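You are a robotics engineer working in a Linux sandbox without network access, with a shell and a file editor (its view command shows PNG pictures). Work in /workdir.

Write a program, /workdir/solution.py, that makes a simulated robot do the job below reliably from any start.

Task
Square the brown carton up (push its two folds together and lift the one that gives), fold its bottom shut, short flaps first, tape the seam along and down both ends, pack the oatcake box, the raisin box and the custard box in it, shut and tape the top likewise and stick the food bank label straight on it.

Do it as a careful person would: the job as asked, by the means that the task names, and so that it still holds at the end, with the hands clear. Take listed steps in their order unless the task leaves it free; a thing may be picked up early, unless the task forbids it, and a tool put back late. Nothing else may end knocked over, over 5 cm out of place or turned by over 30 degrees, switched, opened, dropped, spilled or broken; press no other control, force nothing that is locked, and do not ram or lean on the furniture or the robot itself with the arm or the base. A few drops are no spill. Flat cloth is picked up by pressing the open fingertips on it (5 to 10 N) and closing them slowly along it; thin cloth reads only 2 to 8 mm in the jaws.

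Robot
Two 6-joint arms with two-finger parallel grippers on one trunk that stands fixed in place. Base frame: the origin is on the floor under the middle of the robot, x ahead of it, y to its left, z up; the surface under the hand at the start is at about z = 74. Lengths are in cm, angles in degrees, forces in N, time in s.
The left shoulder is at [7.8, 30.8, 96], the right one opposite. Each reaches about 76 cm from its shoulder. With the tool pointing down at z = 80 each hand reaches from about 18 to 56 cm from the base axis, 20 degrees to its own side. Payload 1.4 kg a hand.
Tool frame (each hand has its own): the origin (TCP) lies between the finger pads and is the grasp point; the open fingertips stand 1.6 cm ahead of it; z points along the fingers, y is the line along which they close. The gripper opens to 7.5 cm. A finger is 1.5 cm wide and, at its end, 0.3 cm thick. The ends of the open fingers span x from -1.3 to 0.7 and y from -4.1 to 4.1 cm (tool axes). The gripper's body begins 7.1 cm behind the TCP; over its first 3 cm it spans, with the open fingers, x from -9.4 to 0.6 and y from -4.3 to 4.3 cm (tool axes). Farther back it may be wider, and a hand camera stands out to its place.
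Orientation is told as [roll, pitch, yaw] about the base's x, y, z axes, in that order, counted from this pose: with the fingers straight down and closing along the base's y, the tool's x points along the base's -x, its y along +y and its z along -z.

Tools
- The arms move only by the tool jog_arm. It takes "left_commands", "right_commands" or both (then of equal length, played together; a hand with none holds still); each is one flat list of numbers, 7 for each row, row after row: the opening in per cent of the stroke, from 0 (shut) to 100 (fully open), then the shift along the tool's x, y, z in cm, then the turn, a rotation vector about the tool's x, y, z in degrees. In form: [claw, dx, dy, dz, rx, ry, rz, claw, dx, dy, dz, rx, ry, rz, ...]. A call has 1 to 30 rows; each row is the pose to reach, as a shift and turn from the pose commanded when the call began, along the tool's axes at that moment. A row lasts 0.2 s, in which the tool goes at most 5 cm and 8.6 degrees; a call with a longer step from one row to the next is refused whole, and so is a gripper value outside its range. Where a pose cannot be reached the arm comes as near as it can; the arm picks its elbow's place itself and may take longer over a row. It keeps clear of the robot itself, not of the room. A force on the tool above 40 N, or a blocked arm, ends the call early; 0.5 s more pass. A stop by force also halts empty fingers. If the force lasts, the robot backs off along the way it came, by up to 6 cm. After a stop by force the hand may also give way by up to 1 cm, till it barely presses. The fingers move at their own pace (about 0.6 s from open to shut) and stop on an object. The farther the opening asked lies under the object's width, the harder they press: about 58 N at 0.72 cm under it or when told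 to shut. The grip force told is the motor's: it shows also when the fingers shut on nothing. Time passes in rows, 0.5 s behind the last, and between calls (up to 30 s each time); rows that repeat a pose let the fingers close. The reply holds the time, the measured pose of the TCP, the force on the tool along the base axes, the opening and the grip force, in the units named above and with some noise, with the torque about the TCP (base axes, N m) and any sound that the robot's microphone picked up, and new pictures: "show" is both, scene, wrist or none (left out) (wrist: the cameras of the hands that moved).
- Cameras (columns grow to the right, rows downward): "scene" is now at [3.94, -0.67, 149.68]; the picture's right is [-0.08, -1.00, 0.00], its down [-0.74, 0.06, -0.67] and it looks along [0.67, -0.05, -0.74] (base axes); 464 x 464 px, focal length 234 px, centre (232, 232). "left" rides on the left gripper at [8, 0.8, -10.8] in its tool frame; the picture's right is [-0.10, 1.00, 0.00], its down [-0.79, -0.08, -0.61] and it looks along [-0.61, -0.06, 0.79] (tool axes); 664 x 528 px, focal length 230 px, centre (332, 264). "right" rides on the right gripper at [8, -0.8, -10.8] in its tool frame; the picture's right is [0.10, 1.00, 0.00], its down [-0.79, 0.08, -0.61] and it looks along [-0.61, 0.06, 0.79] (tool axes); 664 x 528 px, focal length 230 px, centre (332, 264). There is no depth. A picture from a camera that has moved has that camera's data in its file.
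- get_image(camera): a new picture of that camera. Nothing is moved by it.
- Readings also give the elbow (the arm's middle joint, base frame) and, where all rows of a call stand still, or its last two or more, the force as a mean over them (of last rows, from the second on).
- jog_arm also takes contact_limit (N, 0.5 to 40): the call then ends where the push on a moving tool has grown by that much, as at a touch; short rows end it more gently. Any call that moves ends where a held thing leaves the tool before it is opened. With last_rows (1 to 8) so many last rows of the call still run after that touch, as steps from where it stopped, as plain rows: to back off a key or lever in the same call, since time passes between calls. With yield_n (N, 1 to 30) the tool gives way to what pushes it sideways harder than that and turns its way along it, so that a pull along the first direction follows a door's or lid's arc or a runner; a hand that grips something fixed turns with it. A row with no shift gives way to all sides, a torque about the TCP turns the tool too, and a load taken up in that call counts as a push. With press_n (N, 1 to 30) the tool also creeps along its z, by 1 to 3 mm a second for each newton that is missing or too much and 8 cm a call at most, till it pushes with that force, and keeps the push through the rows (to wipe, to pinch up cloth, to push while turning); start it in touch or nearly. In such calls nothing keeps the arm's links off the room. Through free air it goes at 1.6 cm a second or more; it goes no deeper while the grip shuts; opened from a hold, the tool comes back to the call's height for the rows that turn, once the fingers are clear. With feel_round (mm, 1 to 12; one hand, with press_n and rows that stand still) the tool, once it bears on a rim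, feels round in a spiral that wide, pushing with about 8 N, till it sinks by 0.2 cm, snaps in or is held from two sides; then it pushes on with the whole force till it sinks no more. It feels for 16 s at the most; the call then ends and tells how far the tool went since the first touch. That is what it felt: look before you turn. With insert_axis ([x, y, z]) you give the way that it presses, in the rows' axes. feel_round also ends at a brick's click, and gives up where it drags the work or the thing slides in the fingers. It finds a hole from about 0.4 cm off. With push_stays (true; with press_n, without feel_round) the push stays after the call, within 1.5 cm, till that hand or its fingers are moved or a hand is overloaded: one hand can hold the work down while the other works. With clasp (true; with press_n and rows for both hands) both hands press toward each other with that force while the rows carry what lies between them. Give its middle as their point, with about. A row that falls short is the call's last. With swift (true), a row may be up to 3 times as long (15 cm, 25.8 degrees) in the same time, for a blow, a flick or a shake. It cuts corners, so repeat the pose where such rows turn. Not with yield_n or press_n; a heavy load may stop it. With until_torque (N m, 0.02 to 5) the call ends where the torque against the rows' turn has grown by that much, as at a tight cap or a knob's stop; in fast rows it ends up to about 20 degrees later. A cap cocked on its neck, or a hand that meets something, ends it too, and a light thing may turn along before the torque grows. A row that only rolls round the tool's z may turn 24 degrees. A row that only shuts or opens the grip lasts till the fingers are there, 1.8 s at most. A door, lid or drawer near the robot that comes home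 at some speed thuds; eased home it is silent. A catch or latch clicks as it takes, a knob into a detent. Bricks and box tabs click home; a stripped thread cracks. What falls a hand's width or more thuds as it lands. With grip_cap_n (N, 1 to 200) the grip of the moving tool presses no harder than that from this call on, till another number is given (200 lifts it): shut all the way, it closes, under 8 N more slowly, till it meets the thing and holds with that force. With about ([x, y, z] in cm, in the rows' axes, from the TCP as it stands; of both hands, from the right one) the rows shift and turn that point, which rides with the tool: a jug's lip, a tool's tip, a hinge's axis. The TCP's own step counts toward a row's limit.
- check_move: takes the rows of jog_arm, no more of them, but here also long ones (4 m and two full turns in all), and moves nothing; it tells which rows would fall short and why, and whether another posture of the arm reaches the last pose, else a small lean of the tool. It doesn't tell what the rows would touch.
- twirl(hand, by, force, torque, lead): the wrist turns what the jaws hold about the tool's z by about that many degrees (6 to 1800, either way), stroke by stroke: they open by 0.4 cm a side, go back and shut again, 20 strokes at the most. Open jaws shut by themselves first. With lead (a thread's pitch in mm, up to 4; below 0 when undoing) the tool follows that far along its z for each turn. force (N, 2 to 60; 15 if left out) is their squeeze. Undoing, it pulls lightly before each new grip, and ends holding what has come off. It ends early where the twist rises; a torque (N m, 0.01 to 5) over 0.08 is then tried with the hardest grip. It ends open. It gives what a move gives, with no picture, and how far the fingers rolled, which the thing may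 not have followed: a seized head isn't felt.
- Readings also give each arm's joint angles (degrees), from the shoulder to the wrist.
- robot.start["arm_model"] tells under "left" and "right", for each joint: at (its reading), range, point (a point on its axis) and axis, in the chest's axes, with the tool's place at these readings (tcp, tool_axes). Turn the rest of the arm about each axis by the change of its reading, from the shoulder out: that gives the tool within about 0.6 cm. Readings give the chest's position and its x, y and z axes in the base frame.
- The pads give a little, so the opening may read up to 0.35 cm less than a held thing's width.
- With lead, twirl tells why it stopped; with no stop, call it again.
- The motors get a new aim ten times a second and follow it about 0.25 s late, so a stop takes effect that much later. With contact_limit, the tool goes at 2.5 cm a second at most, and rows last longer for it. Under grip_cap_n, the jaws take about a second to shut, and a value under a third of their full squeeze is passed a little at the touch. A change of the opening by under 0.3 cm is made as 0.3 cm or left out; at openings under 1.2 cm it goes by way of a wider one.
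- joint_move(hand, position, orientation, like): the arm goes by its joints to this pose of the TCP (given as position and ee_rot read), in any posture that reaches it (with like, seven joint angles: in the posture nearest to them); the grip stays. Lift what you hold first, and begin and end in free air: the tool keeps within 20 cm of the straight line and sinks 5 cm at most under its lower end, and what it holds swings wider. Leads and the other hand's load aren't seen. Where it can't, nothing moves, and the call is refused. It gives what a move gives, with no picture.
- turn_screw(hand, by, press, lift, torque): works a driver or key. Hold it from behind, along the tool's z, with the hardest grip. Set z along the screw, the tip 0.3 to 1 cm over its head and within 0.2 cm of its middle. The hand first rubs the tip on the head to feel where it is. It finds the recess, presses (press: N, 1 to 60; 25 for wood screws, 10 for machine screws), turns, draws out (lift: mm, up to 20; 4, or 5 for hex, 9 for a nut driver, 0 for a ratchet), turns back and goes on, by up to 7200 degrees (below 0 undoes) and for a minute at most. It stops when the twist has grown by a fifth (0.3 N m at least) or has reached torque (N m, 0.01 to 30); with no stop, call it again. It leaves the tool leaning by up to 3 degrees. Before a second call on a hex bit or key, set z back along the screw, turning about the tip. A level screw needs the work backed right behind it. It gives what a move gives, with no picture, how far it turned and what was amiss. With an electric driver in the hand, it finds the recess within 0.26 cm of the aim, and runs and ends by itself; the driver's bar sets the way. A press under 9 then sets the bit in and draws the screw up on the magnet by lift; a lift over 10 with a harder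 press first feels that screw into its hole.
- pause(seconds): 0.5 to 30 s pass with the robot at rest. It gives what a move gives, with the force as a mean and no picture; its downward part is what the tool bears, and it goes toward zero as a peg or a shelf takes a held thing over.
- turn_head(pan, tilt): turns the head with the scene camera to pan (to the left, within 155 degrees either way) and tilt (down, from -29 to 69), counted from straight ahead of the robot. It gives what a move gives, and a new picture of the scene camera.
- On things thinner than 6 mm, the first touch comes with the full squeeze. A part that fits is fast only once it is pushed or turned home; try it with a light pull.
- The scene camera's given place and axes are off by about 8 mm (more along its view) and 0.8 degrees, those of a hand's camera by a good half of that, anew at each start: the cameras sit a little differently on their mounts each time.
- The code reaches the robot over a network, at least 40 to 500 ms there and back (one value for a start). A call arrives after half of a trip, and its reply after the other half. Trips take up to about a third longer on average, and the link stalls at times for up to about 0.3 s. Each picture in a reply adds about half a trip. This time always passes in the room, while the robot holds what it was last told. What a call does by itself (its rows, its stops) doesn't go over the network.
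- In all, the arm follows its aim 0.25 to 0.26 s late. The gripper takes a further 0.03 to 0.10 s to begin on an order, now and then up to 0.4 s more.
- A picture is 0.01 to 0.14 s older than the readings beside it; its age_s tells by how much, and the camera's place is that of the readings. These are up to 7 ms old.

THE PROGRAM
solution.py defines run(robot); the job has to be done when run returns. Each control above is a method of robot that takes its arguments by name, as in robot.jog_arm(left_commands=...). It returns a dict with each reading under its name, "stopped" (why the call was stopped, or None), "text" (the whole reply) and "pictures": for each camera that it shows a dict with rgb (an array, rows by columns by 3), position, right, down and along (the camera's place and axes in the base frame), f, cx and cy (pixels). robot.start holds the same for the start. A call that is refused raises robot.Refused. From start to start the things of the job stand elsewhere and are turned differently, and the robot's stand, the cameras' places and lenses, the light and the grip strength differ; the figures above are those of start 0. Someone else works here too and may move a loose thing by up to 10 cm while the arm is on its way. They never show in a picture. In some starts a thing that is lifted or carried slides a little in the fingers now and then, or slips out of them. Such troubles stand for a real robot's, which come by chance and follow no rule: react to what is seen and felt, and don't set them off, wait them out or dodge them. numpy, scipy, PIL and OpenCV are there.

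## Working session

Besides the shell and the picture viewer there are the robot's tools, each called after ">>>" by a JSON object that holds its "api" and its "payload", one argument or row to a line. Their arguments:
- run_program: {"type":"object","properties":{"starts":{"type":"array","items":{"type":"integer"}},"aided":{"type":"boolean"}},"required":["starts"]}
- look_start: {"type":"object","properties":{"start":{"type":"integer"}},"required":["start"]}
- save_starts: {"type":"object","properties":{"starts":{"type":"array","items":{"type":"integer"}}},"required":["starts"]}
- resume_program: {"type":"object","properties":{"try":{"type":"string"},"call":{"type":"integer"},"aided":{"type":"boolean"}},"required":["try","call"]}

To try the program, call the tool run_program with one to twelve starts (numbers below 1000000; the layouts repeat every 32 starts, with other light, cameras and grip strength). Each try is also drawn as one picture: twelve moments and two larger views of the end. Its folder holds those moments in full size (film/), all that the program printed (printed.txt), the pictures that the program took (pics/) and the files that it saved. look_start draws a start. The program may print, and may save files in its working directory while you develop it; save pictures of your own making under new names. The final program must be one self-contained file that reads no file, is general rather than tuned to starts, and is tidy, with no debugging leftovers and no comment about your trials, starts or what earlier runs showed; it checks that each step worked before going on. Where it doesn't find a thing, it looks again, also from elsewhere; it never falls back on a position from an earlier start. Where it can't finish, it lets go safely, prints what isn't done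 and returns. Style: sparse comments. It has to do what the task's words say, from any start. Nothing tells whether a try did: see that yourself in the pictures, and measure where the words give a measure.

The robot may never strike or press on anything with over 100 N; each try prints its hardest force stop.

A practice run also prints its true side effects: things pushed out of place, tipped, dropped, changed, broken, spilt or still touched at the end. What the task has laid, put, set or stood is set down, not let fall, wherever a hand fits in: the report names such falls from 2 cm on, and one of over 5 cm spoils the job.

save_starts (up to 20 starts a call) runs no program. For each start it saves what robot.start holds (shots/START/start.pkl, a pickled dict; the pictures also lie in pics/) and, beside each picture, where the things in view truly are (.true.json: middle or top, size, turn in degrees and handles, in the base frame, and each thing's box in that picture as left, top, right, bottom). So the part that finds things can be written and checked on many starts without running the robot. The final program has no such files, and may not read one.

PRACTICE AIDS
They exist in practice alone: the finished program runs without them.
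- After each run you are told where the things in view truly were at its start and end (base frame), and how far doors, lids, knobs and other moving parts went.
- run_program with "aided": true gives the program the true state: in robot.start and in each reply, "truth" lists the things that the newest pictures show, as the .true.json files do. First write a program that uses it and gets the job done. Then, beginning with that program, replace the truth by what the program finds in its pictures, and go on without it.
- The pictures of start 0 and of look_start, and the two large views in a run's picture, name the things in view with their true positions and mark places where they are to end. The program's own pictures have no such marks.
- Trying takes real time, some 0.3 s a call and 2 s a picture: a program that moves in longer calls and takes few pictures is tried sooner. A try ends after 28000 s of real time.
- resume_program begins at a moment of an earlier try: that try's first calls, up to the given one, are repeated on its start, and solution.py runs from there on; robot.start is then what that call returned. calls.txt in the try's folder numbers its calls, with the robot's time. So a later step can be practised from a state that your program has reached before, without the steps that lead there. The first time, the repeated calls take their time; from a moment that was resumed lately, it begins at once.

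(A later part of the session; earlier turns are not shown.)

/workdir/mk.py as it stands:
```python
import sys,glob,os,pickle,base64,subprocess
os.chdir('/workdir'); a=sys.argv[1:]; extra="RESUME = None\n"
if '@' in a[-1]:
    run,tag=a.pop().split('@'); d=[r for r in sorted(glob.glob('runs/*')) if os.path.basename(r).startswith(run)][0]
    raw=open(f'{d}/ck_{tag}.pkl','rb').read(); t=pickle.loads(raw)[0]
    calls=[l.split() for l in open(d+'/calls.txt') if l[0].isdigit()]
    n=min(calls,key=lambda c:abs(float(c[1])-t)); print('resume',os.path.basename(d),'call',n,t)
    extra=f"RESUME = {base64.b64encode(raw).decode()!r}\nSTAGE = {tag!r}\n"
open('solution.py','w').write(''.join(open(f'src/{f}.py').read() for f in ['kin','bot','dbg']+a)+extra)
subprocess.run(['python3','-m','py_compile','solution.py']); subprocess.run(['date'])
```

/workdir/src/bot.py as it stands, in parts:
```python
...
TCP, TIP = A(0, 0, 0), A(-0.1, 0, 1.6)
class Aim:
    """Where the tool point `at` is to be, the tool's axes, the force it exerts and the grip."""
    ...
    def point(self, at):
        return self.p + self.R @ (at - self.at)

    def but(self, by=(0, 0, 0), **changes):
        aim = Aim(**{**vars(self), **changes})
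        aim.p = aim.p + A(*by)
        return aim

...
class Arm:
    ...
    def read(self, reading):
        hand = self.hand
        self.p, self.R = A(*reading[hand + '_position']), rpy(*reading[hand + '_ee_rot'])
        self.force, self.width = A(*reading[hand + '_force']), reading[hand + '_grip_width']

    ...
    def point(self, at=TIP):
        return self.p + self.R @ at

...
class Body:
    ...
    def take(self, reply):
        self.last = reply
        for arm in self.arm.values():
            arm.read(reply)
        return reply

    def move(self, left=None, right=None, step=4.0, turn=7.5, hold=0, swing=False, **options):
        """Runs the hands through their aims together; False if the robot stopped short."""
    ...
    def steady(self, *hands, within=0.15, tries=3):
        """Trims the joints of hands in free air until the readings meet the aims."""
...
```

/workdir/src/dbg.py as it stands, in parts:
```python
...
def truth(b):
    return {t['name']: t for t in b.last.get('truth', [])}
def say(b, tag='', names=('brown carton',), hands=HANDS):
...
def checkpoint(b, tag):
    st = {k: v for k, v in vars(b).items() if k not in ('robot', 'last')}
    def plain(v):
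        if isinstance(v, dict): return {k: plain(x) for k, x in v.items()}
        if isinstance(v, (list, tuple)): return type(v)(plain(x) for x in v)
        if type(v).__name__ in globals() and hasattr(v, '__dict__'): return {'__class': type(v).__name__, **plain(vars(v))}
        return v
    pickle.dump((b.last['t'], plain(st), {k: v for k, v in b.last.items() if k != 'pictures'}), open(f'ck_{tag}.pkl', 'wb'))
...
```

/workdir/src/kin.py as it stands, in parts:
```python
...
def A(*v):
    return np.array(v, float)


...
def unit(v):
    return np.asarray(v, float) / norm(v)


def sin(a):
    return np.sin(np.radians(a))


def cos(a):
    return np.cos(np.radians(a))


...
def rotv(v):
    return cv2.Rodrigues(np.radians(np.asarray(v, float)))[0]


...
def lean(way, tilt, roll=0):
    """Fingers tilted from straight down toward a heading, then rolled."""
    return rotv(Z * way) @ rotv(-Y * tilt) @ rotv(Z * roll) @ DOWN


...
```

```bash
cd /workdir && for r in 003 005 006 007 008 018 019 020 022 023 024; do echo "== $r"; sed -n '/^def run/,$p' runs/${r}_*/solution.py | cut -c1-170 | head -24; cut -c1-190 runs/${r}_*/printed.txt | head -14; done 2>/dev/null | head -230
```

```text
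== 003
def run(robot):
    b = Bot(robot)
    print(robot.start['truth'])
    r = b.go(left=(A(30,40,100),rpy(0,0,0)), right=(A(30,-40,105),rpy(0,0,0)), show='both')
    print(r['text']); print(r.keys())
    r = b.go(right=(A(55,-22,92),rpy(0,-40,0)), show='both')
    print(r['text'])
    r = b.go(right=(A(58,-22,100),rpy(0,-25,0)), show='wrist')
    r = b.go(right=(A(52,-22,104),rpy(0,-10,0)), show='wrist')
    print(r['text'])
    r = b.go(right=(A(45,-50,95),rpy(0,0,0)), show='wrist')
    r = b.go(right=(A(52,-50,88),rpy(0,10,0)), show='wrist')
    r = b.go(right=(A(55,-40,88),rpy(0,0,-60)), show='wrist')
    print(r['text'])
    r = b.go(right=(A(50,-60,88),rpy(0,0,70)), show='wrist')
    print(r['text'])
    r = b.go(left=(A(52,0,92),rpy(0,0,0)), show='both')
    r = b.go(left=(A(58,0,88),rpy(0,0,0)), show='wrist')
    print(r['text'])
    r = b.go(left=(A(50,12,86),rpy(0,-20,-70)), show='wrist')
    print(r['text'])
    r = b.go(left=(A(50,12,60+30),rpy(0,0,0)))
    r = b.go(left=(A(90,12,60+30),rpy(0,0,0)))
    print(r['text'], r['stopped'])
[{'name': 'brown carton', 'centre': [37.0, -12.5, 74.2], 'size': [22.0, 10.1, 0.4], 'yaw': -90.0, 'tilt': 0, 'foot_top_z': [74.0, 74.3]}, {'name': 'oatcake box', 'centre': [26.3, 6.2, 76.0],
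t: 2.0
left_position: [30.03, 36.45, 99.1]
left_ee_rot: [0.2, 0.2, 0.1]
left_force: [-4.2, -1.8, -4.0]
left_wrist_torque: [0.05, -0.1, 0.11]
left_grip_width: 7.49
left_finger_force: 0.0
left_joint angles: [-12.7, 4.3, 0.0, 97.6, 78.2, 90.2, -12.6]
left_elbow: [9.89, 30.89, 122.31]
right_position: [30.06, -35.65, 103.31]
right_ee_rot: [-0.4, -0.7, -0.3]
right_force: [-3.9, 1.5, -1.2]
right_wrist_torque: [-0.02, -0.09, -0.03]
== 005
def run(robot):
    b = Bot(robot)
    T = tr(b)
    c = A(*T['brown carton']['centre'])
    yl, yr, x = c[1] + 11, c[1] - 26, c[0]
    RL, RR = rotv([-15, 0, 0]) @ rpy(0, -25, 0), rotv([20, 0, 0]) @ rpy(0, -25, 0)
    b.swing(left=tip((x, yl + 2, 84), RL, 0), right=tip((x, yr - 1.5, 84), RR, 0)); st(b, 'above')
    b.go(left=tip((x, yl + 2, 73.7), RL), right=tip((x, yr - 1.5, 73.7), RR), step=1.5, hold=2); st(b, 'down')
    L = tip((x, yl, 73.7), RL)
    b.go(left=L, right=tip((x, yr, 73.7), RR), step=0.5, hold=1); st(b, 'touch')
    for dy, z in ((2, 73.8), (4, 74), (5, 76), (6.5, 80), (10, 84), (15, 86)):
        b.go(left=tip((x, yl - 1, 73.7), RL), right=tip((x, yr + dy, z), RR), step=0.6, hold=1, show='scene'); st(b, (dy, z)); tr(b, names=['brown carton'])
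    b.go(right=tip((x, yr + 6, 86), RR), step=1, hold=2, show='scene'); st(b, 'back'); tr(b)
    fbf=0 lbf=0 bbf=0 lw=2 bw=178 ltf=0 ftf=0 btf=0 | brown [42.0, -17.5, 74.2] y-90.0 t0 | red t [48.4, -54.6, 76.9] y10.0 t0 | food  [64.0, -5.0, 81.5] y-90.0 t0 
[above] t=2.1 | l [41.4 -4.2 86.2] d[ 0.1 -0.   0.8] dR[-0.7 -0.1 -0.3] F[-0.5  1.5  2.3] w0.0 | r [ 41.2 -45.6  85.8] d[-0.1 -0.1  0.5] dR[-0.7 -0.3 -0.1] F[ 0.5 -0.6  2.6] w0.0
[down] t=4.8 | l [41.5 -4.3 76. ] d[ 0.2 -0.2  0.9] dR[-0.7  0.  -0.3] F[-0.3  0.1  1.6] w0.0 | r [ 41.4 -45.9  75.6] d[ 0.1 -0.4  0.5] dR[-0.7 -0.2 -0.1] F[0.5 0.2 0.7] w0.0
[touch] t=6.7 | l [41.6 -5.9 75.8] d[0.2 0.2 0.7] dR[-0.3 -0.2 -0. ] F[-3.   3.5  2. ] w0.0 | r [ 41.3 -45.2  75.4] d[-0.  -1.3  0.3] dR[-1.5 -0.3 -1. ] F[-0.2 -4.5  1.8] w0.0
[(2, 73.8)] t=8.6 | l [41.6 -6.5 75.8] d[0.3 0.7 0.7] dR[0.6 0.1 0.1] F[-3.1  5.   3.5] w0.0 | r [ 41.6 -43.8  75.3] d[ 0.3 -1.8  0.2] dR[-2.8 -0.7 -1.1] F[ 0.4 -5.3  2.7] w0.0
    lw=2 lbf=0 bw=178 ltf=0 bbf=0 fbf=0 ftf=0 btf=0 | brown [42.0, -17.5, 74.2] y-90.0 t0 
[(4, 74)] t=10.7 | l [41.6 -6.5 75.8] d[0.3 0.7 0.7] dR[0.6 0.1 0.1] F[-4.   5.4  6.2] w0.0 | r [ 42.1 -43.6  75.4] d[ 0.8 -3.6  0. ] dR[-6.5 -1.9 -1.9] F[ 2.  -7.6 -0.6] w0.0
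    lw=2 lbf=0 bw=178 ltf=0 bbf=0 fbf=0 ftf=0 btf=0 | brown [42.2, -17.5, 74.2] y-89.0 t0 
[(5, 76)] t=12.7 | l [41.6 -6.5 75.8] d[0.3 0.7 0.7] dR[0.6 0.1 0.1] F[-4.9  6.1  4.8] w0.0 | r [ 42.9 -43.3  77.3] d[ 1.5 -4.3 -0. ] dR[-8.6 -3.5 -2.3] F[ 2.3 -8.3 -2.1] w0.0
    lw=2 lbf=0 bw=178 ltf=0 bbf=0 fbf=0 ftf=0 btf=0 | brown [42.4, -17.4, 74.8] y-88.0 t3 
[(6.5, 80)] t=15.6 | l [41.6 -6.5 75.8] d[0.3 0.7 0.7] dR[0.6 0.1 0.1] F[-3.8  6.7  4.9] w0.0 | r [ 43.3 -42.7  81.5] d[ 2.  -5.2  0.2] dR[-10.3  -4.9  -3. ] F[-0.1 -9.9 -0.4] w0.0
    lw=2 lbf=0 bw=178 ltf=0 bbf=0 fbf=0 ftf=0 btf=0 | brown [42.5, -17.3, 76.0] y-87.0 t10 
[(10, 84)] t=18.7 | l [41.6 -6.5 75.8] d[0.3 0.7 0.7] dR[0.6 0.1 0.2] F[-4.1  6.5  5.4] w0.0 | r [ 44.9 -41.1  86.7] d[ 3.6 -7.1  1.4] dR[-14.3  -8.8  -5.1] F[  1.  -13.2   1.9] w0.0
    lw=2 lbf=0 ltf=0 bw=178 fbf=0 bbf=0 ftf=0 btf=0 | brown [43.1, -17.0, 77.6] y-84.0 t18 
== 006
def run(robot):
    b = Bot(robot)
    T = tr(b)
    c = A(*T['brown carton']['centre'])
    yl, yr, x = c[1] + 11, c[1] - 26, c[0]
    RL, RR = rotv([-35, 0, 0]) @ rpy(0, -10, 0), rotv([25, 0, 0]) @ rpy(0, -25, 0)
    b.swing(left=tip((x, yl + 2, 84), RL, 0), right=tip((x, yr - 1.5, 84), RR, 0)); st(b, 'above')
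    b.go(left=tip((x, yl + 2, 73.2), RL), right=tip((x, yr - 1.5, 73.4), RR), step=1.5, hold=2); st(b, 'down')
    for d, z in ((1, 73.4), (4, 73.8), (7, 74.2), (10, 74.6), (13, 75.5), (13, 78), (13, 82)):
        b.go(left=tip((x, yl - d * .6, 73.2), rotv([-d, 0, 0]) @ RL), right=tip((x - d * .3, yr + d, z), rotv([d * 1.2, d * .5, 0]) @ RR), step=0.6, hold=1, show='both' i
    fbf=0 lbf=0 bbf=0 lw=2 bw=178 ltf=0 ftf=0 btf=0 | brown [42.0, -17.5, 74.2] y-90.0 t0 | red t [48.4, -54.6, 76.9] y10.0 t0 | food  [64.0, -5.0, 81.5] y-90.0 t0 
[above] t=2.4 | l [41.8 -3.8 85.9] d[ 0.  -0.2  0.6] dR[ 0.4 -0.9 -0.2] F[-3.1  1.7  2.1] w0.0 | r [ 40.8 -45.5  85.4] d[-0.5  0.1  0.1] dR[-0.3  0.9 -0.3] F[-4.9  4.5  0.5] w0.0
[down] t=5.3 | l [42.  -4.  75.5] d[ 0.3 -0.4  1. ] dR[-0.1 -1.2 -0.1] F[-1.  -0.2  2.2] w0.0 | r [ 41.4 -46.   75.3] d[ 0.1 -0.4  0.6] dR[-0.8  0.3 -0.2] F[0.5 0.3 1. ] w0.0
[(1, 73.4)] t=7.4 | l [42.3 -5.2 75.5] d[0.5 1.  1. ] dR[0.3 0.  0.7] F[-3.2  5.7  5.4] w0.0 | r [ 41.6 -45.   75.3] d[ 0.5 -1.8  0.6] dR[-2.7 -1.5 -1.1] F[ 0.  -4.6  2.5] w0.0
    lw=2 ltf=0 bw=178 lbf=0 bbf=0 ftf=0 fbf=0 btf=0 | brown [42.0, -17.5, 74.2] y-90.0 t0 
[(4, 73.8)] t=9.8 | l [42.1 -6.5 75.6] d[0.4 1.4 1.2] dR[1.4 0.5 0.5] F[-3.9  9.8  9.3] w0.0 | r [ 41.5 -44.2  75.3] d[ 1.3 -3.9  0.2] dR[-7.  -3.5 -1.5] F[ 0.7 -9.8  3.4] w0.0
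    lw=2 bw=178 ltf=0 lbf=0 bbf=0 ftf=0 btf=0 fbf=0 | brown [42.0, -18.0, 74.2] y-90.0 t0 
[(7, 74.2)] t=12.3 | l [42.1 -6.7 75.6] d[0.4 3.  1.2] dR[3.8 2.1 1.2] F[-6.2 16.4 12.4] w0.0 | r [ 41.7 -44.   75.3] d[ 2.4 -6.7 -0.2] dR[-13.   -6.   -2.5] F[  0.3 -15.    1.6] w0.0
    rw=2 lw=2 rbf=-0 bw=178 ltf=0 lbf=0 bbf=0 btf=0 fbf=0 | brown [42.1, -18.0, 74.2] y-90.0 t0 
[(10, 74.6)] t=15.2 | l [42.4 -7.1 75.5] d[0.7 4.3 1.2] dR[4.9 4.2 2. ] F[-7.3 23.  18.8] w0.0 | r [ 42.6 -44.   75.3] d[ 4.1 -9.6 -0.5] dR[-20.8  -9.   -4.3] F[  1.5 -19.7  -0.3] w0.0
    rw=2 lw=2 rbf=-0 bw=178 ltf=0 lbf=0 bbf=0 btf=0 fbf=0 | brown [42.6, -18.4, 74.2] y-89.0 t0 
STOP stopped in row 6 (left hand): the force on the tool passed its limit at 40 N (the readings are from after the stop); the commanded pose is now the measured one []
[(13, 75.5)] t=17.4 | l [42.1 -6.5 75.5] d[0. 0. 0.] dR[0. 0. 0.] F[ 2.8 -0.4 -0.3] w0.0 | r [ 43.7 -45.4  76.2] d[0. 0. 0.] dR[0. 0. 0.] F[-1.2  0.3  1.5] w0.0
    ! stops so far: 1, the hardest at 40 N
== 007
def run(robot):
    b = Bot(robot)
    T = tr(b)
    c = A(*T['brown carton']['centre'])
    yl, yr, x = c[1] + 11.4, c[1] - 26.4, c[0]
    RL, RR = rotv([-15, 0, 0]) @ rpy(0, -15, 0), rotv([25, 0, 0]) @ rpy(0, -25, 0)
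    b.swing(left=tip('left', (x, yl + 2, 84), RL), right=tip('right', (x, yr - 1.5, 84), RR))
    b.go(left=tip('left', (x, yl + 1, 73.5), RL), right=tip('right', (x, yr - 1, 73.5), RR), step=1.5, hold=2); st(b, 'down')
    for f, z, ro in ((5, 73.5, 0), (10, 74.5, 0), (12, 77, 10), (18, 78, 20), (24, 78, 20), (30, 78, 20), (30, 81, 25)):
        b.go(left=tip('left', (x, yl, 74), RL, (0, -f * .7, -8)), right=tip('right', (x, yr, z), rotv([ro, 0, 0]) @ RR, (0, f, f * (74.3 - z) / 37)), step=1, turn=3, hold
        if b.last['stopped']: break
    fbf=0 lbf=0 bbf=0 lw=2 bw=178 ltf=0 ftf=0 btf=0 | brown [42.0, -17.5, 74.2] y-90.0 t0 | red t [48.4, -54.6, 76.9] y10.0 t0 | food  [64.0, -5.0, 81.5] y-90.0 t0 
[down] t=5.3 | l [41.9 -4.6 75.8] d[0.3 0.1 0.8] dR[ 0.2 -0.6  0.1] F[-0.7  0.6  1.5] w0.0 | r [ 41.3 -46.   75.3] d[-0.  -0.5  0.5] dR[-0.8 -0.2  0. ] F[ 0.3 -0.1  0.7] w0.0
[(5, 73.5)] t=7.4 | l [41.8 -4.7 75.7] d[2.  0.9 2.5] dR[ 0.  -3.1  1.1] F[-2.8  7.8  9.5] w0.0 | r [ 41.  -43.   75.3] d[ 0.7 -1.5  0.2] dR[-2.6 -1.7 -0.4] F[ 1.6 -4.   0.4] w0.0
    lw=2 bw=178 lbf=0 ltf=0 bbf=0 fbf=0 btf=0 ftf=0 | brown [42.0, -16.5, 74.2] y-91.0 t0 
[(10, 74.5)] t=9.4 | l [41.8 -4.8 75.7] d[1.7 3.1 1.5] dR[ 4.8 -1.7  2.3] F[-2.  11.5  9.3] w0.0 | r [ 40.5 -42.   75.4] d[ 1.4 -3.2 -1.1] dR[-7.2 -3.5 -0.5] F[ 0.6 -7.4 -3.2] w0.0
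    lw=2 lbf=0 ltf=0 bw=178 bbf=0 fbf=0 ftf=0 btf=0 | brown [42.0, -15.6, 74.2] y-91.0 t0 
[(12, 77)] t=11.5 | l [41.8 -4.9 75.7] d[1.7 4.  1. ] dR[ 6.8 -1.   2.7] F[ 1.2 10.4 10. ] w0.0 | r [ 40.2 -41.9  78.6] d[ 1.  -3.3 -0.8] dR[-8.6 -3.9  0. ] F[-2.5 -3.5  1.2] w0.0
    lw=2 lbf=0 ltf=0 bw=178 fbf=0 bbf=0 ftf=0 btf=0 | brown [41.9, -15.6, 75.2] y-92.0 t5 
[(18, 78)] t=14.0 | l [41.1 -7.9 75.8] d[ 0.9  3.7 -0.5] dR[ 7.4 -0.5  2.3] F[-3.5  9.5  5.1] w0.0 | r [ 39.2 -38.6  81. ] d[ 0.3 -1.3 -0.2] dR[-2.9 -2.  -0.4] F[ 0.7 -7.5  0.3] w0.0
    bw=178 lw=2 bbf=0 lbf=0 ltf=0 btf=0 fbf=0 ftf=0 | brown [41.0, -18.4, 77.7] y-93.0 t19 
[(24, 78)] t=16.1 | l [41.1 -8.1 75.9] d[ 0.9  6.2 -2.2] dR[12.9  0.8  4.2] F[-0.6 12.8  3.8] w0.0 | r [ 38.9 -37.4  82.8] d[ 0.7 -2.2  0.5] dR[-2.5 -3.4 -2.2] F[-1.1 -9.9  3. ] w0.0
    bw=178 lw=2 bbf=0 lbf=0 ltf=0 btf=0 fbf=0 ftf=0 | brown [41.0, -18.2, 78.1] y-93.0 t21 
[(30, 78)] t=18.1 | l [41.1 -8.2 75.9] d[ 1.2  8.6 -4.1] dR[18.2  1.9  6.3] F[-2.9 18.7  5.3] w0.0 | r [ 38.6 -36.1  84.8] d[ 1.  -2.8  1.3] dR[-1.1 -3.2 -4.9] F[ -2.6 -15.2   6.5] w0.0
    bw=178 lw=2 bbf=0 lbf=0 btf=0 ltf=0 fbf=-0 ftf=0 | brown [40.9, -18.0, 78.6] y-94.0 t24 
== 008
def run(robot):
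    b = Bot(robot)
    T = tr(b)
    c = A(*T['brown carton']['centre'])
    yl, yr, x = c[1] + 11.4, c[1] - 26.4, c[0]
    RL, RR = rotv([-20, 0, 0]) @ rpy(0, -15, 0), rotv([15, 0, 0]) @ rpy(0, -20, 0)
    b.swing(left=tip('left', (x, yl + 2, 84), RL), right=tip('right', (x, yr - 1.5, 84), RR))
    b.go(left=tip('left', (x, yl + 1, 73.5), RL), right=tip('right', (x, yr - 1, 73.5), RR), step=1.5, hold=2); st(b, 'down')
    for f, z in ((5, 73.5), (10, 73.8), (15, 74.2), (20, 74.5), (20, 75.5), (25, 75.5), (28, 75.5), (31, 75.5), (31, 77)):
        l, r = tp(b, 'left'), tp(b, 'right')
        m = (l[1] + r[1]) / 2 - (yl + yr) / 2
        b.go(left=tip('left', (x, l[1] - m * .5, 74), RL, (0, -f * .9, -4)), right=tip('right', (x, r[1] - m * .5, z), RR, (0, f, 0)), step=1.5, turn=4, hold=1, show='sce
        print(tp(b, 'left'), tp(b, 'right'), to_rpy(b.pose('left')[1]), to_rpy(b.pose('right')[1]))
        if b.last['stopped']: break
    robot.get_image(camera='left'); robot.get_image(camera='right')
    fbf=0 lbf=0 bbf=0 lw=2 bw=178 ltf=0 ftf=0 btf=0 | brown [42.0, -17.5, 74.2] y-90.0 t0 | red t [48.4, -54.6, 76.9] y10.0 t0 | food  [64.0, -5.0, 81.5] y-90.0 t0 
[down] t=5.0 | l [42.  -4.5 75.8] d[0.4 0.1 0.8] dR[-0.1 -0.8  0. ] F[0.  0.3 1.9] w0.0 | r [ 41.5 -45.8  75.5] d[-0.  -0.5  0.5] dR[-0.6 -0.3 -0.1] F[ 0.6 -0.4  0.7] w0.0
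[(5, 73.5)] t=6.5 | l [41.3 -5.8 75.9] d[0.4 0.2 0.7] dR[ 0.1 -0.9  0.3] F[ 1.1 -0.2  2.2] w0.0 | r [ 40.9 -43.5  75.5] d[ 0.5 -0.9  0.5] dR[-1.7 -1.3 -0.2] F[-0.1 -0.2  0.1] w0.0
    lw=2 lbf=0 bw=178 ltf=0 bbf=0 fbf=0 btf=0 ftf=0 | brown [42.1, -17.1, 74.2] y-90.0 t0 
[41.7 -6.4 74.4] [ 41.4 -43.   74. ] [-23.2 -14.2   4.7] [ 21.  -17.7  -6.3]
[(10, 73.8)] t=8.4 | l [41.1 -6.1 75.8] d[ 0.2  4.3 -1. ] dR[7.5 1.9 1.9] F[-7.  14.6  6.9] w0.0 | r [ 41.1 -43.   75.4] d[ 1.7 -5.3 -0.1] dR[-10.   -4.5  -1.3] F[  1.  -12.    2.6] w0.0
    lw=2 lbf=0 bw=178 ltf=0 bbf=0 fbf=0 ftf=0 btf=0 | brown [42.2, -17.0, 74.2] y-90.0 t0 
[41.5 -6.6 74.3] [ 41.6 -42.5  74. ] [-21.6 -13.1   4.2] [ 18.9 -18.8  -6. ]
[(15, 74.2)] t=10.2 | l [41.1 -6.3 75.9] d[ 0.3  7.1 -2.8] dR[13.6  3.7  3.9] F[ 1.8 12.6  2.2] w0.0 | r [ 41.2 -42.8  75.5] d[ 3.  -8.1 -1. ] dR[-16.6  -7.3  -1.4] F[  1.9 -18.3  -1.6] w0.0
    lw=2 lbf=0 bw=178 ltf=0 bbf=0 fbf=0 ftf=0 btf=0 | brown [42.2, -17.0, 74.2] y-90.0 t0 
[41.5 -6.8 74.5] [ 41.8 -42.3  74.1] [-21.4 -12.8   4.1] [ 18.4 -18.9  -5.6]
[(20, 74.5)] t=11.9 | l [41.1 -6.4 75.9] d[ 0.6  9.8 -5. ] dR[19.5  4.9  6.2] F[-5.1 21.7  4.2] w0.0 | r [ 41.4 -42.6  75.8] d[  4.2 -10.5  -1.8] dR[-23.1 -10.5  -1.4] F[ -0.5 -19.5  -0.8] w
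    lw=2 lbf=0 bw=178 ltf=0 bbf=0 fbf=0 ftf=0 btf=0 | brown [42.3, -17.0, 74.3] y-90.0 t0 
[41.5 -7.  74.5] [ 41.9 -42.1  74.4] [-21.3 -12.9   4.1] [ 18.  -19.3  -5.3]
== 018
def run(robot):
    b = Bot(robot)
    O[:] = 5, 10, 0
    RL, RR = rpy(0, -20, -45), rotv([0, -38, 0]) @ rpy(0, 0, 90)
    dy = 3.9
    S = lambda p, f=(0, 0, 0), Q=RR: R(p, Q, f, 100, dy)
    b.swing(left=L((40, -15, 82), RL), right=S((26, -40, 82)))
    b.go(left=L((40, -15, 75), RL, (0, 0, -20)), right=S((26, -40, 73.2)), step=1.5, hold=1); say(b, 'down', dy)
    b.go(right=S((31.5, -40, 73.6)), step=0.7, hold=1, show='wrist'); say(b, 'push', dy)
    b.way(dict(right=[S((32.5, -40, 76)), S((34, -40, 79))]), step=0.6, hold=1, show='both'); say(b, 'lift', dy)
    b.way(dict(right=[S((37, -40, 80.5)), S((41, -40, 80))]), step=0.8, hold=1, show='scene'); say(b, 'up', dy)
    b.way(dict(right=[S((29, -40, 81)), S((30, -44, 88))]), hold=1, show='scene'); say(b, 'free', dy)
down [ 37.  -12.1  74.8] [ 26.1 -39.8  73.3] [-5.   4.6 24.2] [0.3 1.1 3.2]    lbf=0 lw=2 fbf=-0 bbf=0 ltf=0 ftf=0 bw=178 btf=0 | brown [47.0, -7.5, 74.2] y-90.0 t0 
push [ 37.  -12.1  74.8] [ 29.8 -40.1  73.2] [-5.6  4.7 24.5] [-6.7  1.4  5.9]    lbf=0 rbf=-0 lw=2 fbf=-0 bbf=0 rw=2 bw=178 ltf=0 ftf=-0 rtf=-0 | brown [47.0, -7.5, 74.2] y-90.0 t0 
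lift [ 37.1 -12.1  74.9] [ 33.5 -39.9  78.4] [-4.7  4.6 23.6] [ 0.9  2.3 -3.5]    lbf=0 lw=2 fbf=0 rbf=1 bbf=-0 rw=2 bw=178 ltf=0 ftf=0 rtf=-0 | brown [47.3, -7.4, 74.2] y-89.0 t0 
up [ 37.1 -12.1  74.9] [ 40.8 -40.   80.1] [-4.4  4.1 23.8] [-2.6  0.4  0.5]    lbf=0 lw=2 fbf=0 rw=2 bw=178 rbf=1 rtf=-0 ltf=0 bbf=-0 btf=0 | brown [47.3, -7.4, 74.2] y-89.0 t0 
free [ 37.1 -12.1  74.9] [ 29.7 -44.   87.5] [-5.   5.3 24.6] [-0.6  0.6 -2. ]    lbf=0 lw=2 fbf=0 ltf=0 ftf=0 rbf=1 bbf=-0 bw=178 rw=2 btf=0 | brown [47.3, -7.4, 74.2] y-89.0 t0 
== 019
def run(robot):
    b = Bot(robot)
    O[:] = 5, 10, 0
    RL, RR = rpy(0, -20, -45), spat(50, 60, -1)
    dy = -3.9
    S = lambda p, f=(0, 0, 0), Q=RR: R(p, Q, f, 100, dy)
    b.swing(left=L((40, -15, 80), RL), right=S((27, -45.5, 82)))
    b.go(left=L((40, -15, 74), RL), right=S((27, -45.5, 73.6)), step=1.5, hold=1)
    b.go(left=L((40, -15, 75), RL, (0, 0, -20)), right=S((27, -45.5, 73.6)), step=1.5, hold=1, show='wrist'); say(b, 'down', dy)
    b.go(right=S((32, -40, 73.6)), step=0.7, hold=1, show='wrist'); say(b, 'push', dy)
    for x, z in ((32, 76), (33, 78), (35, 80), (38, 81)):
        b.go(right=S((x, -40, z)), step=0.6, hold=1, show='wrist'); say(b, 'lift', dy)
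    b.way(dict(right=[S((32, -43, 81)), S((29, -46, 84))]), hold=1, show='scene'); say(b, 'free', dy)
down [ 40.1 -14.8  74.8] [ 27.  -45.6  74.3] [ 0.2 -1.3 18.8] [-2.4 -0.6  7. ]    lw=2 lbf=0 fbf=0 ltf=0 rbf=-0 bbf=0 bw=178 rw=2 btf=0 | brown [47.0, -7.5, 74.2] y-90.0 t0 
STOP stopped in row 6 (right hand): the force on the tool passed its limit at 40 N (the readings are from after the stop); the commanded pose is now the measured one []
push [ 40.7 -15.3  75.1] [ 28.6 -44.5  74.3] [ 2.7 -0.8  0.7] [-0.7  0.1 -0.6]    lw=2 lbf=0 fbf=0 rbf=-0 ltf=0 bbf=0 rw=2 bw=178 btf=0 | brown [47.1, -7.6, 74.2] y-90.0 t0 
lift [ 41.  -14.9  75.1] [ 31.9 -41.1  74.9] [ 1.4 -0.3  0.6] [ 0.6 -3.8 -3.1]    lw=2 lbf=0 fbf=0 rbf=1 bbf=-3 ltf=0 bw=178 btf=0 | brown [48.4, -5.5, 74.2] y-88.0 t0 
lift [ 41.1 -14.9  75.4] [ 32.4 -41.1  76.3] [1.3 1.1 4.1] [-1.7 -2.3 -4.1]    lw=2 lbf=0 fbf=0 rbf=1 bbf=-6 ltf=0 bw=178 btf=0 | brown [48.5, -5.4, 74.5] y-87.0 t2 
lift [ 41.5 -14.7  75.9] [ 34.3 -41.1  78.2] [-0.4  1.4  3.9] [-1.8 -3.  -4.9]    lw=2 fbf=0 lbf=0 rbf=1 bbf=-7 ltf=0 bw=178 btf=0 | brown [49.1, -5.1, 75.0] y-84.0 t4 
lift [ 42.4 -14.8  76.3] [ 37.5 -41.4  79.9] [1.2 2.5 5.4] [-3.3 -2.3 -0.9]    lw=2 fbf=0 lbf=0 rbf=1 bbf=-8 ltf=0 bw=178 btf=0 | brown [49.9, -4.8, 75.5] y-79.0 t7 
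free [ 41.4 -15.3  76.2] [ 28.7 -45.7  83.2] [0.1 0.8 0.5] [ 0.7  1.3 -1.6]    lw=2 lbf=0 fbf=-0 ltf=0 bw=178 bbf=-0 rbf=0 btf=0 | brown [49.5, -5.3, 74.2] y-83.0 t0 
== 020
def run(robot):
    b = Bot(robot)
    O[:] = 5, 10, 0
    RL, RR = rpy(0, -20, -45), spat(30, 48, -1)
    dy = -3.9
    S = lambda p, f=(0, 0, 0), Q=RR: R(p, Q, f, 100, dy)
    b.swing(left=L((40, -15, 80), RL), right=S((28, -42, 82)))
    b.go(left=L((40, -15, 74), RL), right=S((28, -42, 73.7)), step=1.5, hold=1)
    b.go(left=L((40, -15, 75), RL, (0, 0, -20)), right=S((28, -42, 74.0)), step=1.5, hold=1); say(b, 'down', dy)
    b.go(right=S((32, -40, 74.1)), step=0.7, hold=1, show='wrist'); say(b, 'push', dy)
    for x, z in ((33, 76), (34, 78), (36, 80), (39, 81), (42, 80)):
        b.go(right=S((x, -39, z)), step=0.6, hold=1, show='wrist' if z == 80 else 'none'); say(b, 'lift', dy)
    b.way(dict(right=[S((30, -41, 81)), S((27, -46, 84))]), hold=1, show='scene'); say(b, 'free', dy)
    robot.pause(seconds=5); b.last = robot.get_image(camera='scene'); tr(b)
down [ 40.1 -14.8  74.8] [ 28.2 -42.2  73.9] [ 0.2 -1.5 19.3] [ 0.9 -0.5  0.6]    lw=2 lbf=0 fbf=0 bbf=0 ltf=0 ftf=0 bw=178 btf=0 | brown [47.0, -7.5, 74.2] y-90.0 t0 
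STOP stopped in row 8 (right hand): the force on the tool passed its limit at 40 N (the readings are from after the stop); the commanded pose is now the measured one []
push [ 40.8 -15.3  75.1] [ 30.  -40.4  73.8] [ 1.9 -1.6  0.8] [-0.8  1.2  0.1]    lw=2 rbf=-0 lbf=0 fbf=0 bbf=0 ltf=0 ftf=0 bw=178 btf=0 | brown [47.2, -7.5, 74.2] y-89.0 t0 
lift [ 40.8 -15.3  75.1] [ 32.5 -38.8  75.6] [ 0.3 -1.2  0.6] [-1.4 -0.2 -3.3]    lw=2 rbf=-0 lbf=0 fbf=0 bbf=0 ltf=0 ftf=0 bw=178 btf=0 | brown [47.8, -7.1, 74.2] y-86.0 t0 
lift [ 40.8 -15.3  75.1] [ 33.7 -38.8  77.5] [ 0.5 -1.   0.2] [-0.5 -0.8 -2.7]    lw=2 lbf=0 fbf=0 rbf=-0 bbf=0 ltf=0 ftf=0 bw=178 btf=0 | brown [47.8, -7.1, 74.2] y-86.0 t0 
lift [ 40.8 -15.3  75.1] [ 35.7 -38.8  79.5] [ 1.  -0.7  0.8] [-0.2  0.  -2.2]    lw=2 lbf=0 fbf=0 bbf=0 ltf=0 ftf=0 bw=178 btf=0 | brown [47.8, -7.1, 74.2] y-86.0 t0 
lift [ 40.8 -15.3  75.1] [ 38.9 -39.   81.2] [ 1.1 -1.1  0.3] [-2.8  0.5  0.9]    lw=2 lbf=0 fbf=0 ltf=0 ftf=0 bbf=0 bw=178 btf=0 | brown [47.8, -7.1, 74.2] y-86.0 t0 
lift [ 40.8 -15.3  75.1] [ 41.8 -38.9  80.2] [ 0.6 -1.4 -0.5] [-2.   0.1  0.8]    lw=2 lbf=0 fbf=0 bw=178 ltf=0 ftf=0 bbf=0 btf=0 | brown [47.8, -7.1, 74.2] y-86.0 t0 
free [ 40.8 -15.3  75.1] [ 26.7 -45.7  83.4] [ 0.9 -0.3 -0.2] [ 1.7  1.  -1.9]    lw=2 lbf=0 fbf=0 ltf=0 ftf=0 bw=178 bbf=0 btf=0 | brown [47.8, -7.1, 74.2] y-86.0 t0 
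    lw=2 lbf=0 fbf=0 ltf=0 ftf=0 bw=178 bbf=0 btf=0 | brown [47.8, -7.1, 74.2] y-86.0 t0 | red t [53.4, -44.6, 76.9] y10.0 t0 | food  [69.0, 5.0, 81.5] y-90.0 t0 
== 022
def run(robot):
    b = Body(robot)
    x, yl, yr = 46.5, 3.85, -33.85
    RL = rotv([-8, 0, 0]) @ lean(0, 15)
    RR = rotv([33, 0, 0]) @ lean(0, 10)
    L = lambda y, z, f=(0, 0, 0): Aim((x, y, z), RL, f=f, grip=0)
    R = lambda y, z, f=(0, 0, 0): Aim((x, y, z), RR, f=f, grip=0)
    b.move(L(yl + 2.0, 82), R(yr - 2, 84), swing=True); say(b, 'over')
    b.move(L(yl + 2.0, 73.3), R(yr - 2, 73.5), step=1); say(b, 'down')
    zl, zr = b.left.point()[2], b.right.point()[2]
    b.move(L(yl + 2.0, zl, (0, 0, -25)), R(yr - 2, zr + 0.3), step=1); say(b, 'anchor')
    b.move(right=R(yr + 2.2, zr + 0.3), step=0.6); say(b, 'touch')
    y = b.right.point()[1]
    b.move(right=R(y, zr + 0.3, (0, 8, 0)), step=0.6); say(b, 'push')
    y = b.right.point()[1]
    b.move(right=R(y + 0.1, zr + 3, (0, 8, 0)), step=0.6, show='both'); say(b, 'lift')
```

```bash
cd /workdir && cat > src/exp16.py <<'E'
def flat(b):
    b.take(b.robot.get_image(camera='scene'))
    t = truth(b)['brown carton']
    return A(*t['centre'][:2], 74), rotv(Z * (t['yaw'] + 90))

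def run(robot):
    b = Body(robot)
    t = truth(b)['brown carton']; c, W = A(*t['centre'][:2], 74), rotv(Z * (t['yaw'] + 90))
    L = lambda d, z, f=(0, 0, 0): Aim(c + W @ A(-2, 7, z) + d, lean(-40, 25), f=f, grip=0)
    R = lambda d, z, f=(0, 0, 0): Aim(c + W @ A(-2, -21, z) + d, lean(0, 10), f=f, grip=0)
    o = A(0, 0, 0)
    b.move(L(o, 9), R(o, 9), swing=True); say(b, 'over')
    b.move(L(o, 0.2), R(o, 0.2), step=1.5); say(b, 'down')
    zl, zr = b.left.point()[2] - 74, b.right.point()[2] - 74
    for F, d in ((3, A(-1, -2.5, 0)), (6, A(0, 0, 0))):
        b.move(L(o, zl, -F * Z), R(o, zr, -F * Z), show='scene'); say(b, 'press')
        f = unit(d - o) * F * 0.5 - F * Z
        b.move(L(o, zl, f), R(o, zr, f))
        b.move(L(d, zl, f), R(d, zr, f), step=1, show='scene'); say(b, 'drag')
        o = d
    b.move(L(o, zl), R(o, zr)); b.move(L(o, 8), R(o, 10).but((0, -10, 0)))
    c, W = flat(b); say(b, 'flat')
    RL = W @ lean(-25, 50, -90)
    at = A(-0.1, -0.3 * np.sign(RL[2, 1]), 1.6)
    P = lambda x, z, f=(0, 0, 0): Aim(c + W @ A(x - 12.6, -0.5, z), RL, at, f=W @ A(*f), grip=0)
    RR = W @ rotv([48, 0, 0]) @ lean(0, 10)
    b.move(P(-1.8, 7), Aim(c + W @ A(-10, -28.5, 9), RR, grip=0), swing=True); say(b, 'over')
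    b.move(P(-1.8, -0.8), Aim(c + W @ A(-10, -28.5, -0.6), RR, grip=0), step=1.2); say(b, 'down')
    z0, zr = b.left.point(at)[2] - 74, b.right.point()[2] - 74
    b.move(P(-1.8, z0, (0, 0, -15))); z15 = b.left.point(at)[2] - 74; print('table', round(z0, 2), round(z15, 2))
    x = 0.9
    for dz in (0.6, 0.85, 0.4):
        b.move([P(x - 2.5, z0 + dz + 0.4), P(x - 1.8, z0 + dz)], step=0.6); b.steady('left', within=0.12)
        b.move(P(x, z0 + dz), step=0.5, show='both'); say(b, 'in')
        b.move(P(x, z0 + 0.35, (0, 0, -15))); h = b.left.point(at)[2] - 74 - z15; print('height', round(h, 2))
        if 0.2 < h < 0.55: break
        b.move(P(x, z0 + 1.2)); x += 0.5
    b.move(P(x, z0 + 0.35, (3, 0, -22)))
    c, W = flat(b); say(b, 'pin')
    b.v = c, W, zr; checkpoint(b, 'pin')
    def S(th, out=0, f=0):
        tilt = np.interp(th, [0, 30, 80, 140], [48, 45, 25, 20])
        up = np.interp(th, [0, 20, 60, 90], [0, 0.8, 1.6, 0])
        r = np.interp(th, [60, 90], [15, 13.4])
        n = A(0, sin(th), cos(th))
        p = A(-10, -11.3 - r * cos(th), zr + r * sin(th)) - n * (0.35 + out) * (th > 60) - Y * out * (th <= 60)
        F = f * (Y if th < 90 else n)
        return Aim(c + W @ p, W @ rotv([tilt, 0, 0]) @ lean(0, 10), TIP + A(0, 0.35 * up, -up), f=W @ F, grip=0)
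    b.move(right=[S(0, 2).but(Z * 0.3), S(0, -1).but(Z * 0.3)], step=0.6); say(b, 'touch')
    b.move(right=[S(t, 0, 6) for t in (0, 3, 10, 20, 30, 45, 60)], step=1.2, show='scene'); say(b, 60)
    for th in (90, 120, 140):
        b.move(right=[S(t, 0, 4) for t in (th - 15, th)], step=1.2, show='scene'); say(b, th)
    b.take(robot.pause(seconds=8))
    b.move(right=[S(t, 1) for t in (130, 115, 100)] + [S(91, 6)], step=1.5, show='scene'); say(b, 'off')
    b.move(b.left.aim.but((-2, 2, 2.5), f=(0, 0, 0)), step=1, show='scene'); say(b, 'off')
    checkpoint(b, 'square')
E
python3 mk.py exp16; python3 dry.py 27 | grep -E "MARGIN|UNREACH|Error"
```

```text
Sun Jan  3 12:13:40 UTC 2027
MARGIN end t 71.6
```

>>> {"api": "run_program", "payload": {
  "starts": [27],
  "aided": true
}}

```text
start 27: the program crashed; ended at 13 s after 11 calls; force stops 0; side effects: none; picture: runs/035_start27/film.png
truly, at the start (base frame, cm): brown carton middle [43.8, -4.0, 74.2], turned -91.0 degrees; oatcake box middle [36.5, 20.0, 76.0], turned -87.0 degrees; brown carton inside top [39.3, -3.9, 81.8], turned -91.0 degrees; raisin box middle [46.7, 25.9, 75.8], turned 72.0 degrees; custard box middle [58.1, 17.8, 76.1], turned 4.0 degrees; food bank label middle [69.0, 10.0, 81.5], turned -90.0 degrees; brown carton front bottom flap middle [34.9, -3.8, 74.2], turned to 0.0 degrees (shut 90.0, open 0.0); brown carton left bottom flap middle [35.3, -0.3, 74.8], turned to 0.0 degrees (shut 90.0, open 0.0); brown carton back bottom flap middle [34.7, -18.8, 75.1], turned to 0.0 degrees (shut 90.0, open 0.0); brown carton left wall middle [43.8, -0.4, 74.8], turned to 2.0 degrees (shut 90.0, open 0.0); brown carton back wall middle [43.6, -18.9, 75.1], turned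 to 178.0 degrees (shut 90.0, open 0.0); brown carton front top flap middle [52.6, -4.1, 74.2], turned to 0.0 degrees (shut 90.0, open 0.0); brown carton left top flap middle [52.3, -0.5, 74.8], turned to 0.0 degrees (shut 90.0, open 0.0); brown carton back top flap middle [52.5, -19.1, 75.1], turned to 0.0 degrees (shut 90.0, open 0.0); red tape gun middle [53.4, -39.6, 76.9], turned 10.0 degrees
truly, at the end (base frame, cm): brown carton middle [43.8, -4.1, 74.2], turned -91.0 degrees; oatcake box middle [36.5, 20.0, 76.0], turned -87.0 degrees; brown carton inside top [39.3, -4.0, 81.8], turned -91.0 degrees; raisin box middle [46.7, 25.9, 75.8], turned 72.0 degrees; custard box middle [58.1, 17.8, 76.1], turned 4.0 degrees; food bank label middle [69.0, 10.0, 81.5], turned -90.0 degrees; brown carton left wall middle [43.8, -0.6, 74.8], turned to 2.0 degrees (shut 90.0, open 0.0); brown carton left bottom flap middle [35.4, -0.4, 74.8], turned to 0.0 degrees (shut 90.0, open 0.0); brown carton front bottom flap middle [34.9, -3.9, 74.2], turned to 0.0 degrees (shut 90.0, open 0.0); brown carton left top flap middle [52.3, -0.7, 74.8], turned to 0.0 degrees (shut 90.0, open 0.0); brown carton front top flap middle [52.7, -4.2, 74.2], turned to 0.0 degrees (shut 90.0, open 0.0); brown carton right wall middle [43.5, -22.6, 74.4], turned to 2.0 degrees (shut 90.0, open 0.0); brown carton right bottom flap middle [35.0, -22.4, 74.4], turned to -0.0 degrees (shut 90.0, open 0.0); red tape gun middle [53.4, -39.6, 76.9], turned 10.0 degrees; brown carton back wall middle [43.6, -19.1, 75.1], turned to 178.0 degrees (shut 90.0, open 0.0); brown carton right top flap middle [52.0, -22.7, 74.4], turned to -0.0 degrees (shut 90.0, open 0.0)
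truly, parts that move: brown carton front bottom flap turns from 90 (shut) to 0 (open) degrees: 0 at the start, 0 to 0 on the way, 0 at the end; brown carton left bottom flap turns from 90 (shut) to 0 (open) degrees: 0 at the start, 0 to 0 on the way, 0 at the end; brown carton back bottom flap turns from 90 (shut) to 0 (open) degrees: 0 at the start, 0 to 0 on the way, 0 at the end; brown carton left wall turns from 90 (shut) to 0 (open) degrees: 2 at the start, 2 to 2 on the way, 2 at the end; brown carton back wall turns from 90 (shut) to 0 (open) degrees: 178 at the start, 178 to 178 on the way, 178 at the end; brown carton front top flap turns from 90 (shut) to 0 (open) degrees: 0 at the start, 0 to 0 on the way, 0 at the end; brown carton left top flap turns from 90 (shut) to 0 (open) degrees: 0 at the start, 0 to 0 on the way, 0 at the end; brown carton back top flap turns from 90 (shut) to 0 (open) degrees: 0 at the start, 0 to 0 on the way, 0 at the end
[over] t2 L[41.7 3.1 83. ] e[-0.2 0. -0. ] F[-2 2 2] R[ 41.4 -25.1 83.1] e[-0. -0.1 0.1] F[0 1 2] bw=178 lw=2 |brown [43.8, -4.0, 74.2] y-91 t0
[down] t4 L[41.8 2.9 75.2] e[-0.1 -0.2 1. ] F[-2 3 7] R[ 41.6 -25.1 75.2] e[ 0.2 -0.1 1. ] F[-3 0 9] bw=178 lw=2 |brown [43.8, -4.0, 74.2] y-91 t0
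[press] t5 L[41.9 2.9 75.3] e[-0. -0.2 0.1] F[0 0 4] R[ 41.6 -25.1 75.3] e[ 0.2 -0.1 0.1] F[0 0 2] bw=178 lw=2 |brown [43.8, -4.0, 74.2] y-91 t0
[drag] t7 L[40.9 0.7 75.4] e[-0.  0.2 0.1] F[-2 4 4] R[ 40.7 -27.2 75.2] e[0.3 0.3 0.1] F[4 2 2] bw=178 lw=2 |brown [43.1, -5.5, 74.2] y-90 t0
[press] t8 L[40.9 0.8 75.3] e[-0.  0.2 0.1] F[0 0 6] R[ 40.7 -27.1 75.2] e[0.3 0.4 0. ] F[2 2 5] bw=178 lw=2 |brown [43.1, -5.5, 74.2] y-90 t0
[drag] t10 L[41.9 2.8 75.3] e[ 0. -0.2 0.1] F[ 2 -7 4] R[ 41.5 -24.9 75.2] e[0.1 0.1 0.1] F[-4 -3 5] bw=178 lw=2 |brown [43.8, -4.1, 74.2] y-91 t0
Traceback (most recent call last):
  File "solution.py", line 328, in run
    c, W = flat(b); say(b, 'flat')
           ~~~~^^^
  File "solution.py", line 308, in flat
    b.take(b.robot.get_image(camera='scene'))
    ~~~~~~^^^^^^^^^^^^^^^^^^^^^^^^^^^^^^^^^^^
  File "solution.py", line 199, in take
    arm.read(reply)
    ~~~~~~~~^^^^^^^
  File "solution.py", line 153, in read
    self.p, self.R = A(*reading[hand + '_position']), rpy(*reading[hand + '_ee_rot'])
                        ~~~~~~~^^^^^^^^^^^^^^^^^^^^
KeyError: 'left_position'
```

```bash
cd /workdir && python3 - <<'E'
s=open('src/exp16.py').read()
s=s.replace("b.take(b.robot.get_image(camera='scene'))","b.last = {**b.last, **b.robot.get_image(camera='scene')}")
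open('src/exp16.py','w').write(s)
E
python3 mk.py exp16
```

```text
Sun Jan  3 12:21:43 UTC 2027
```

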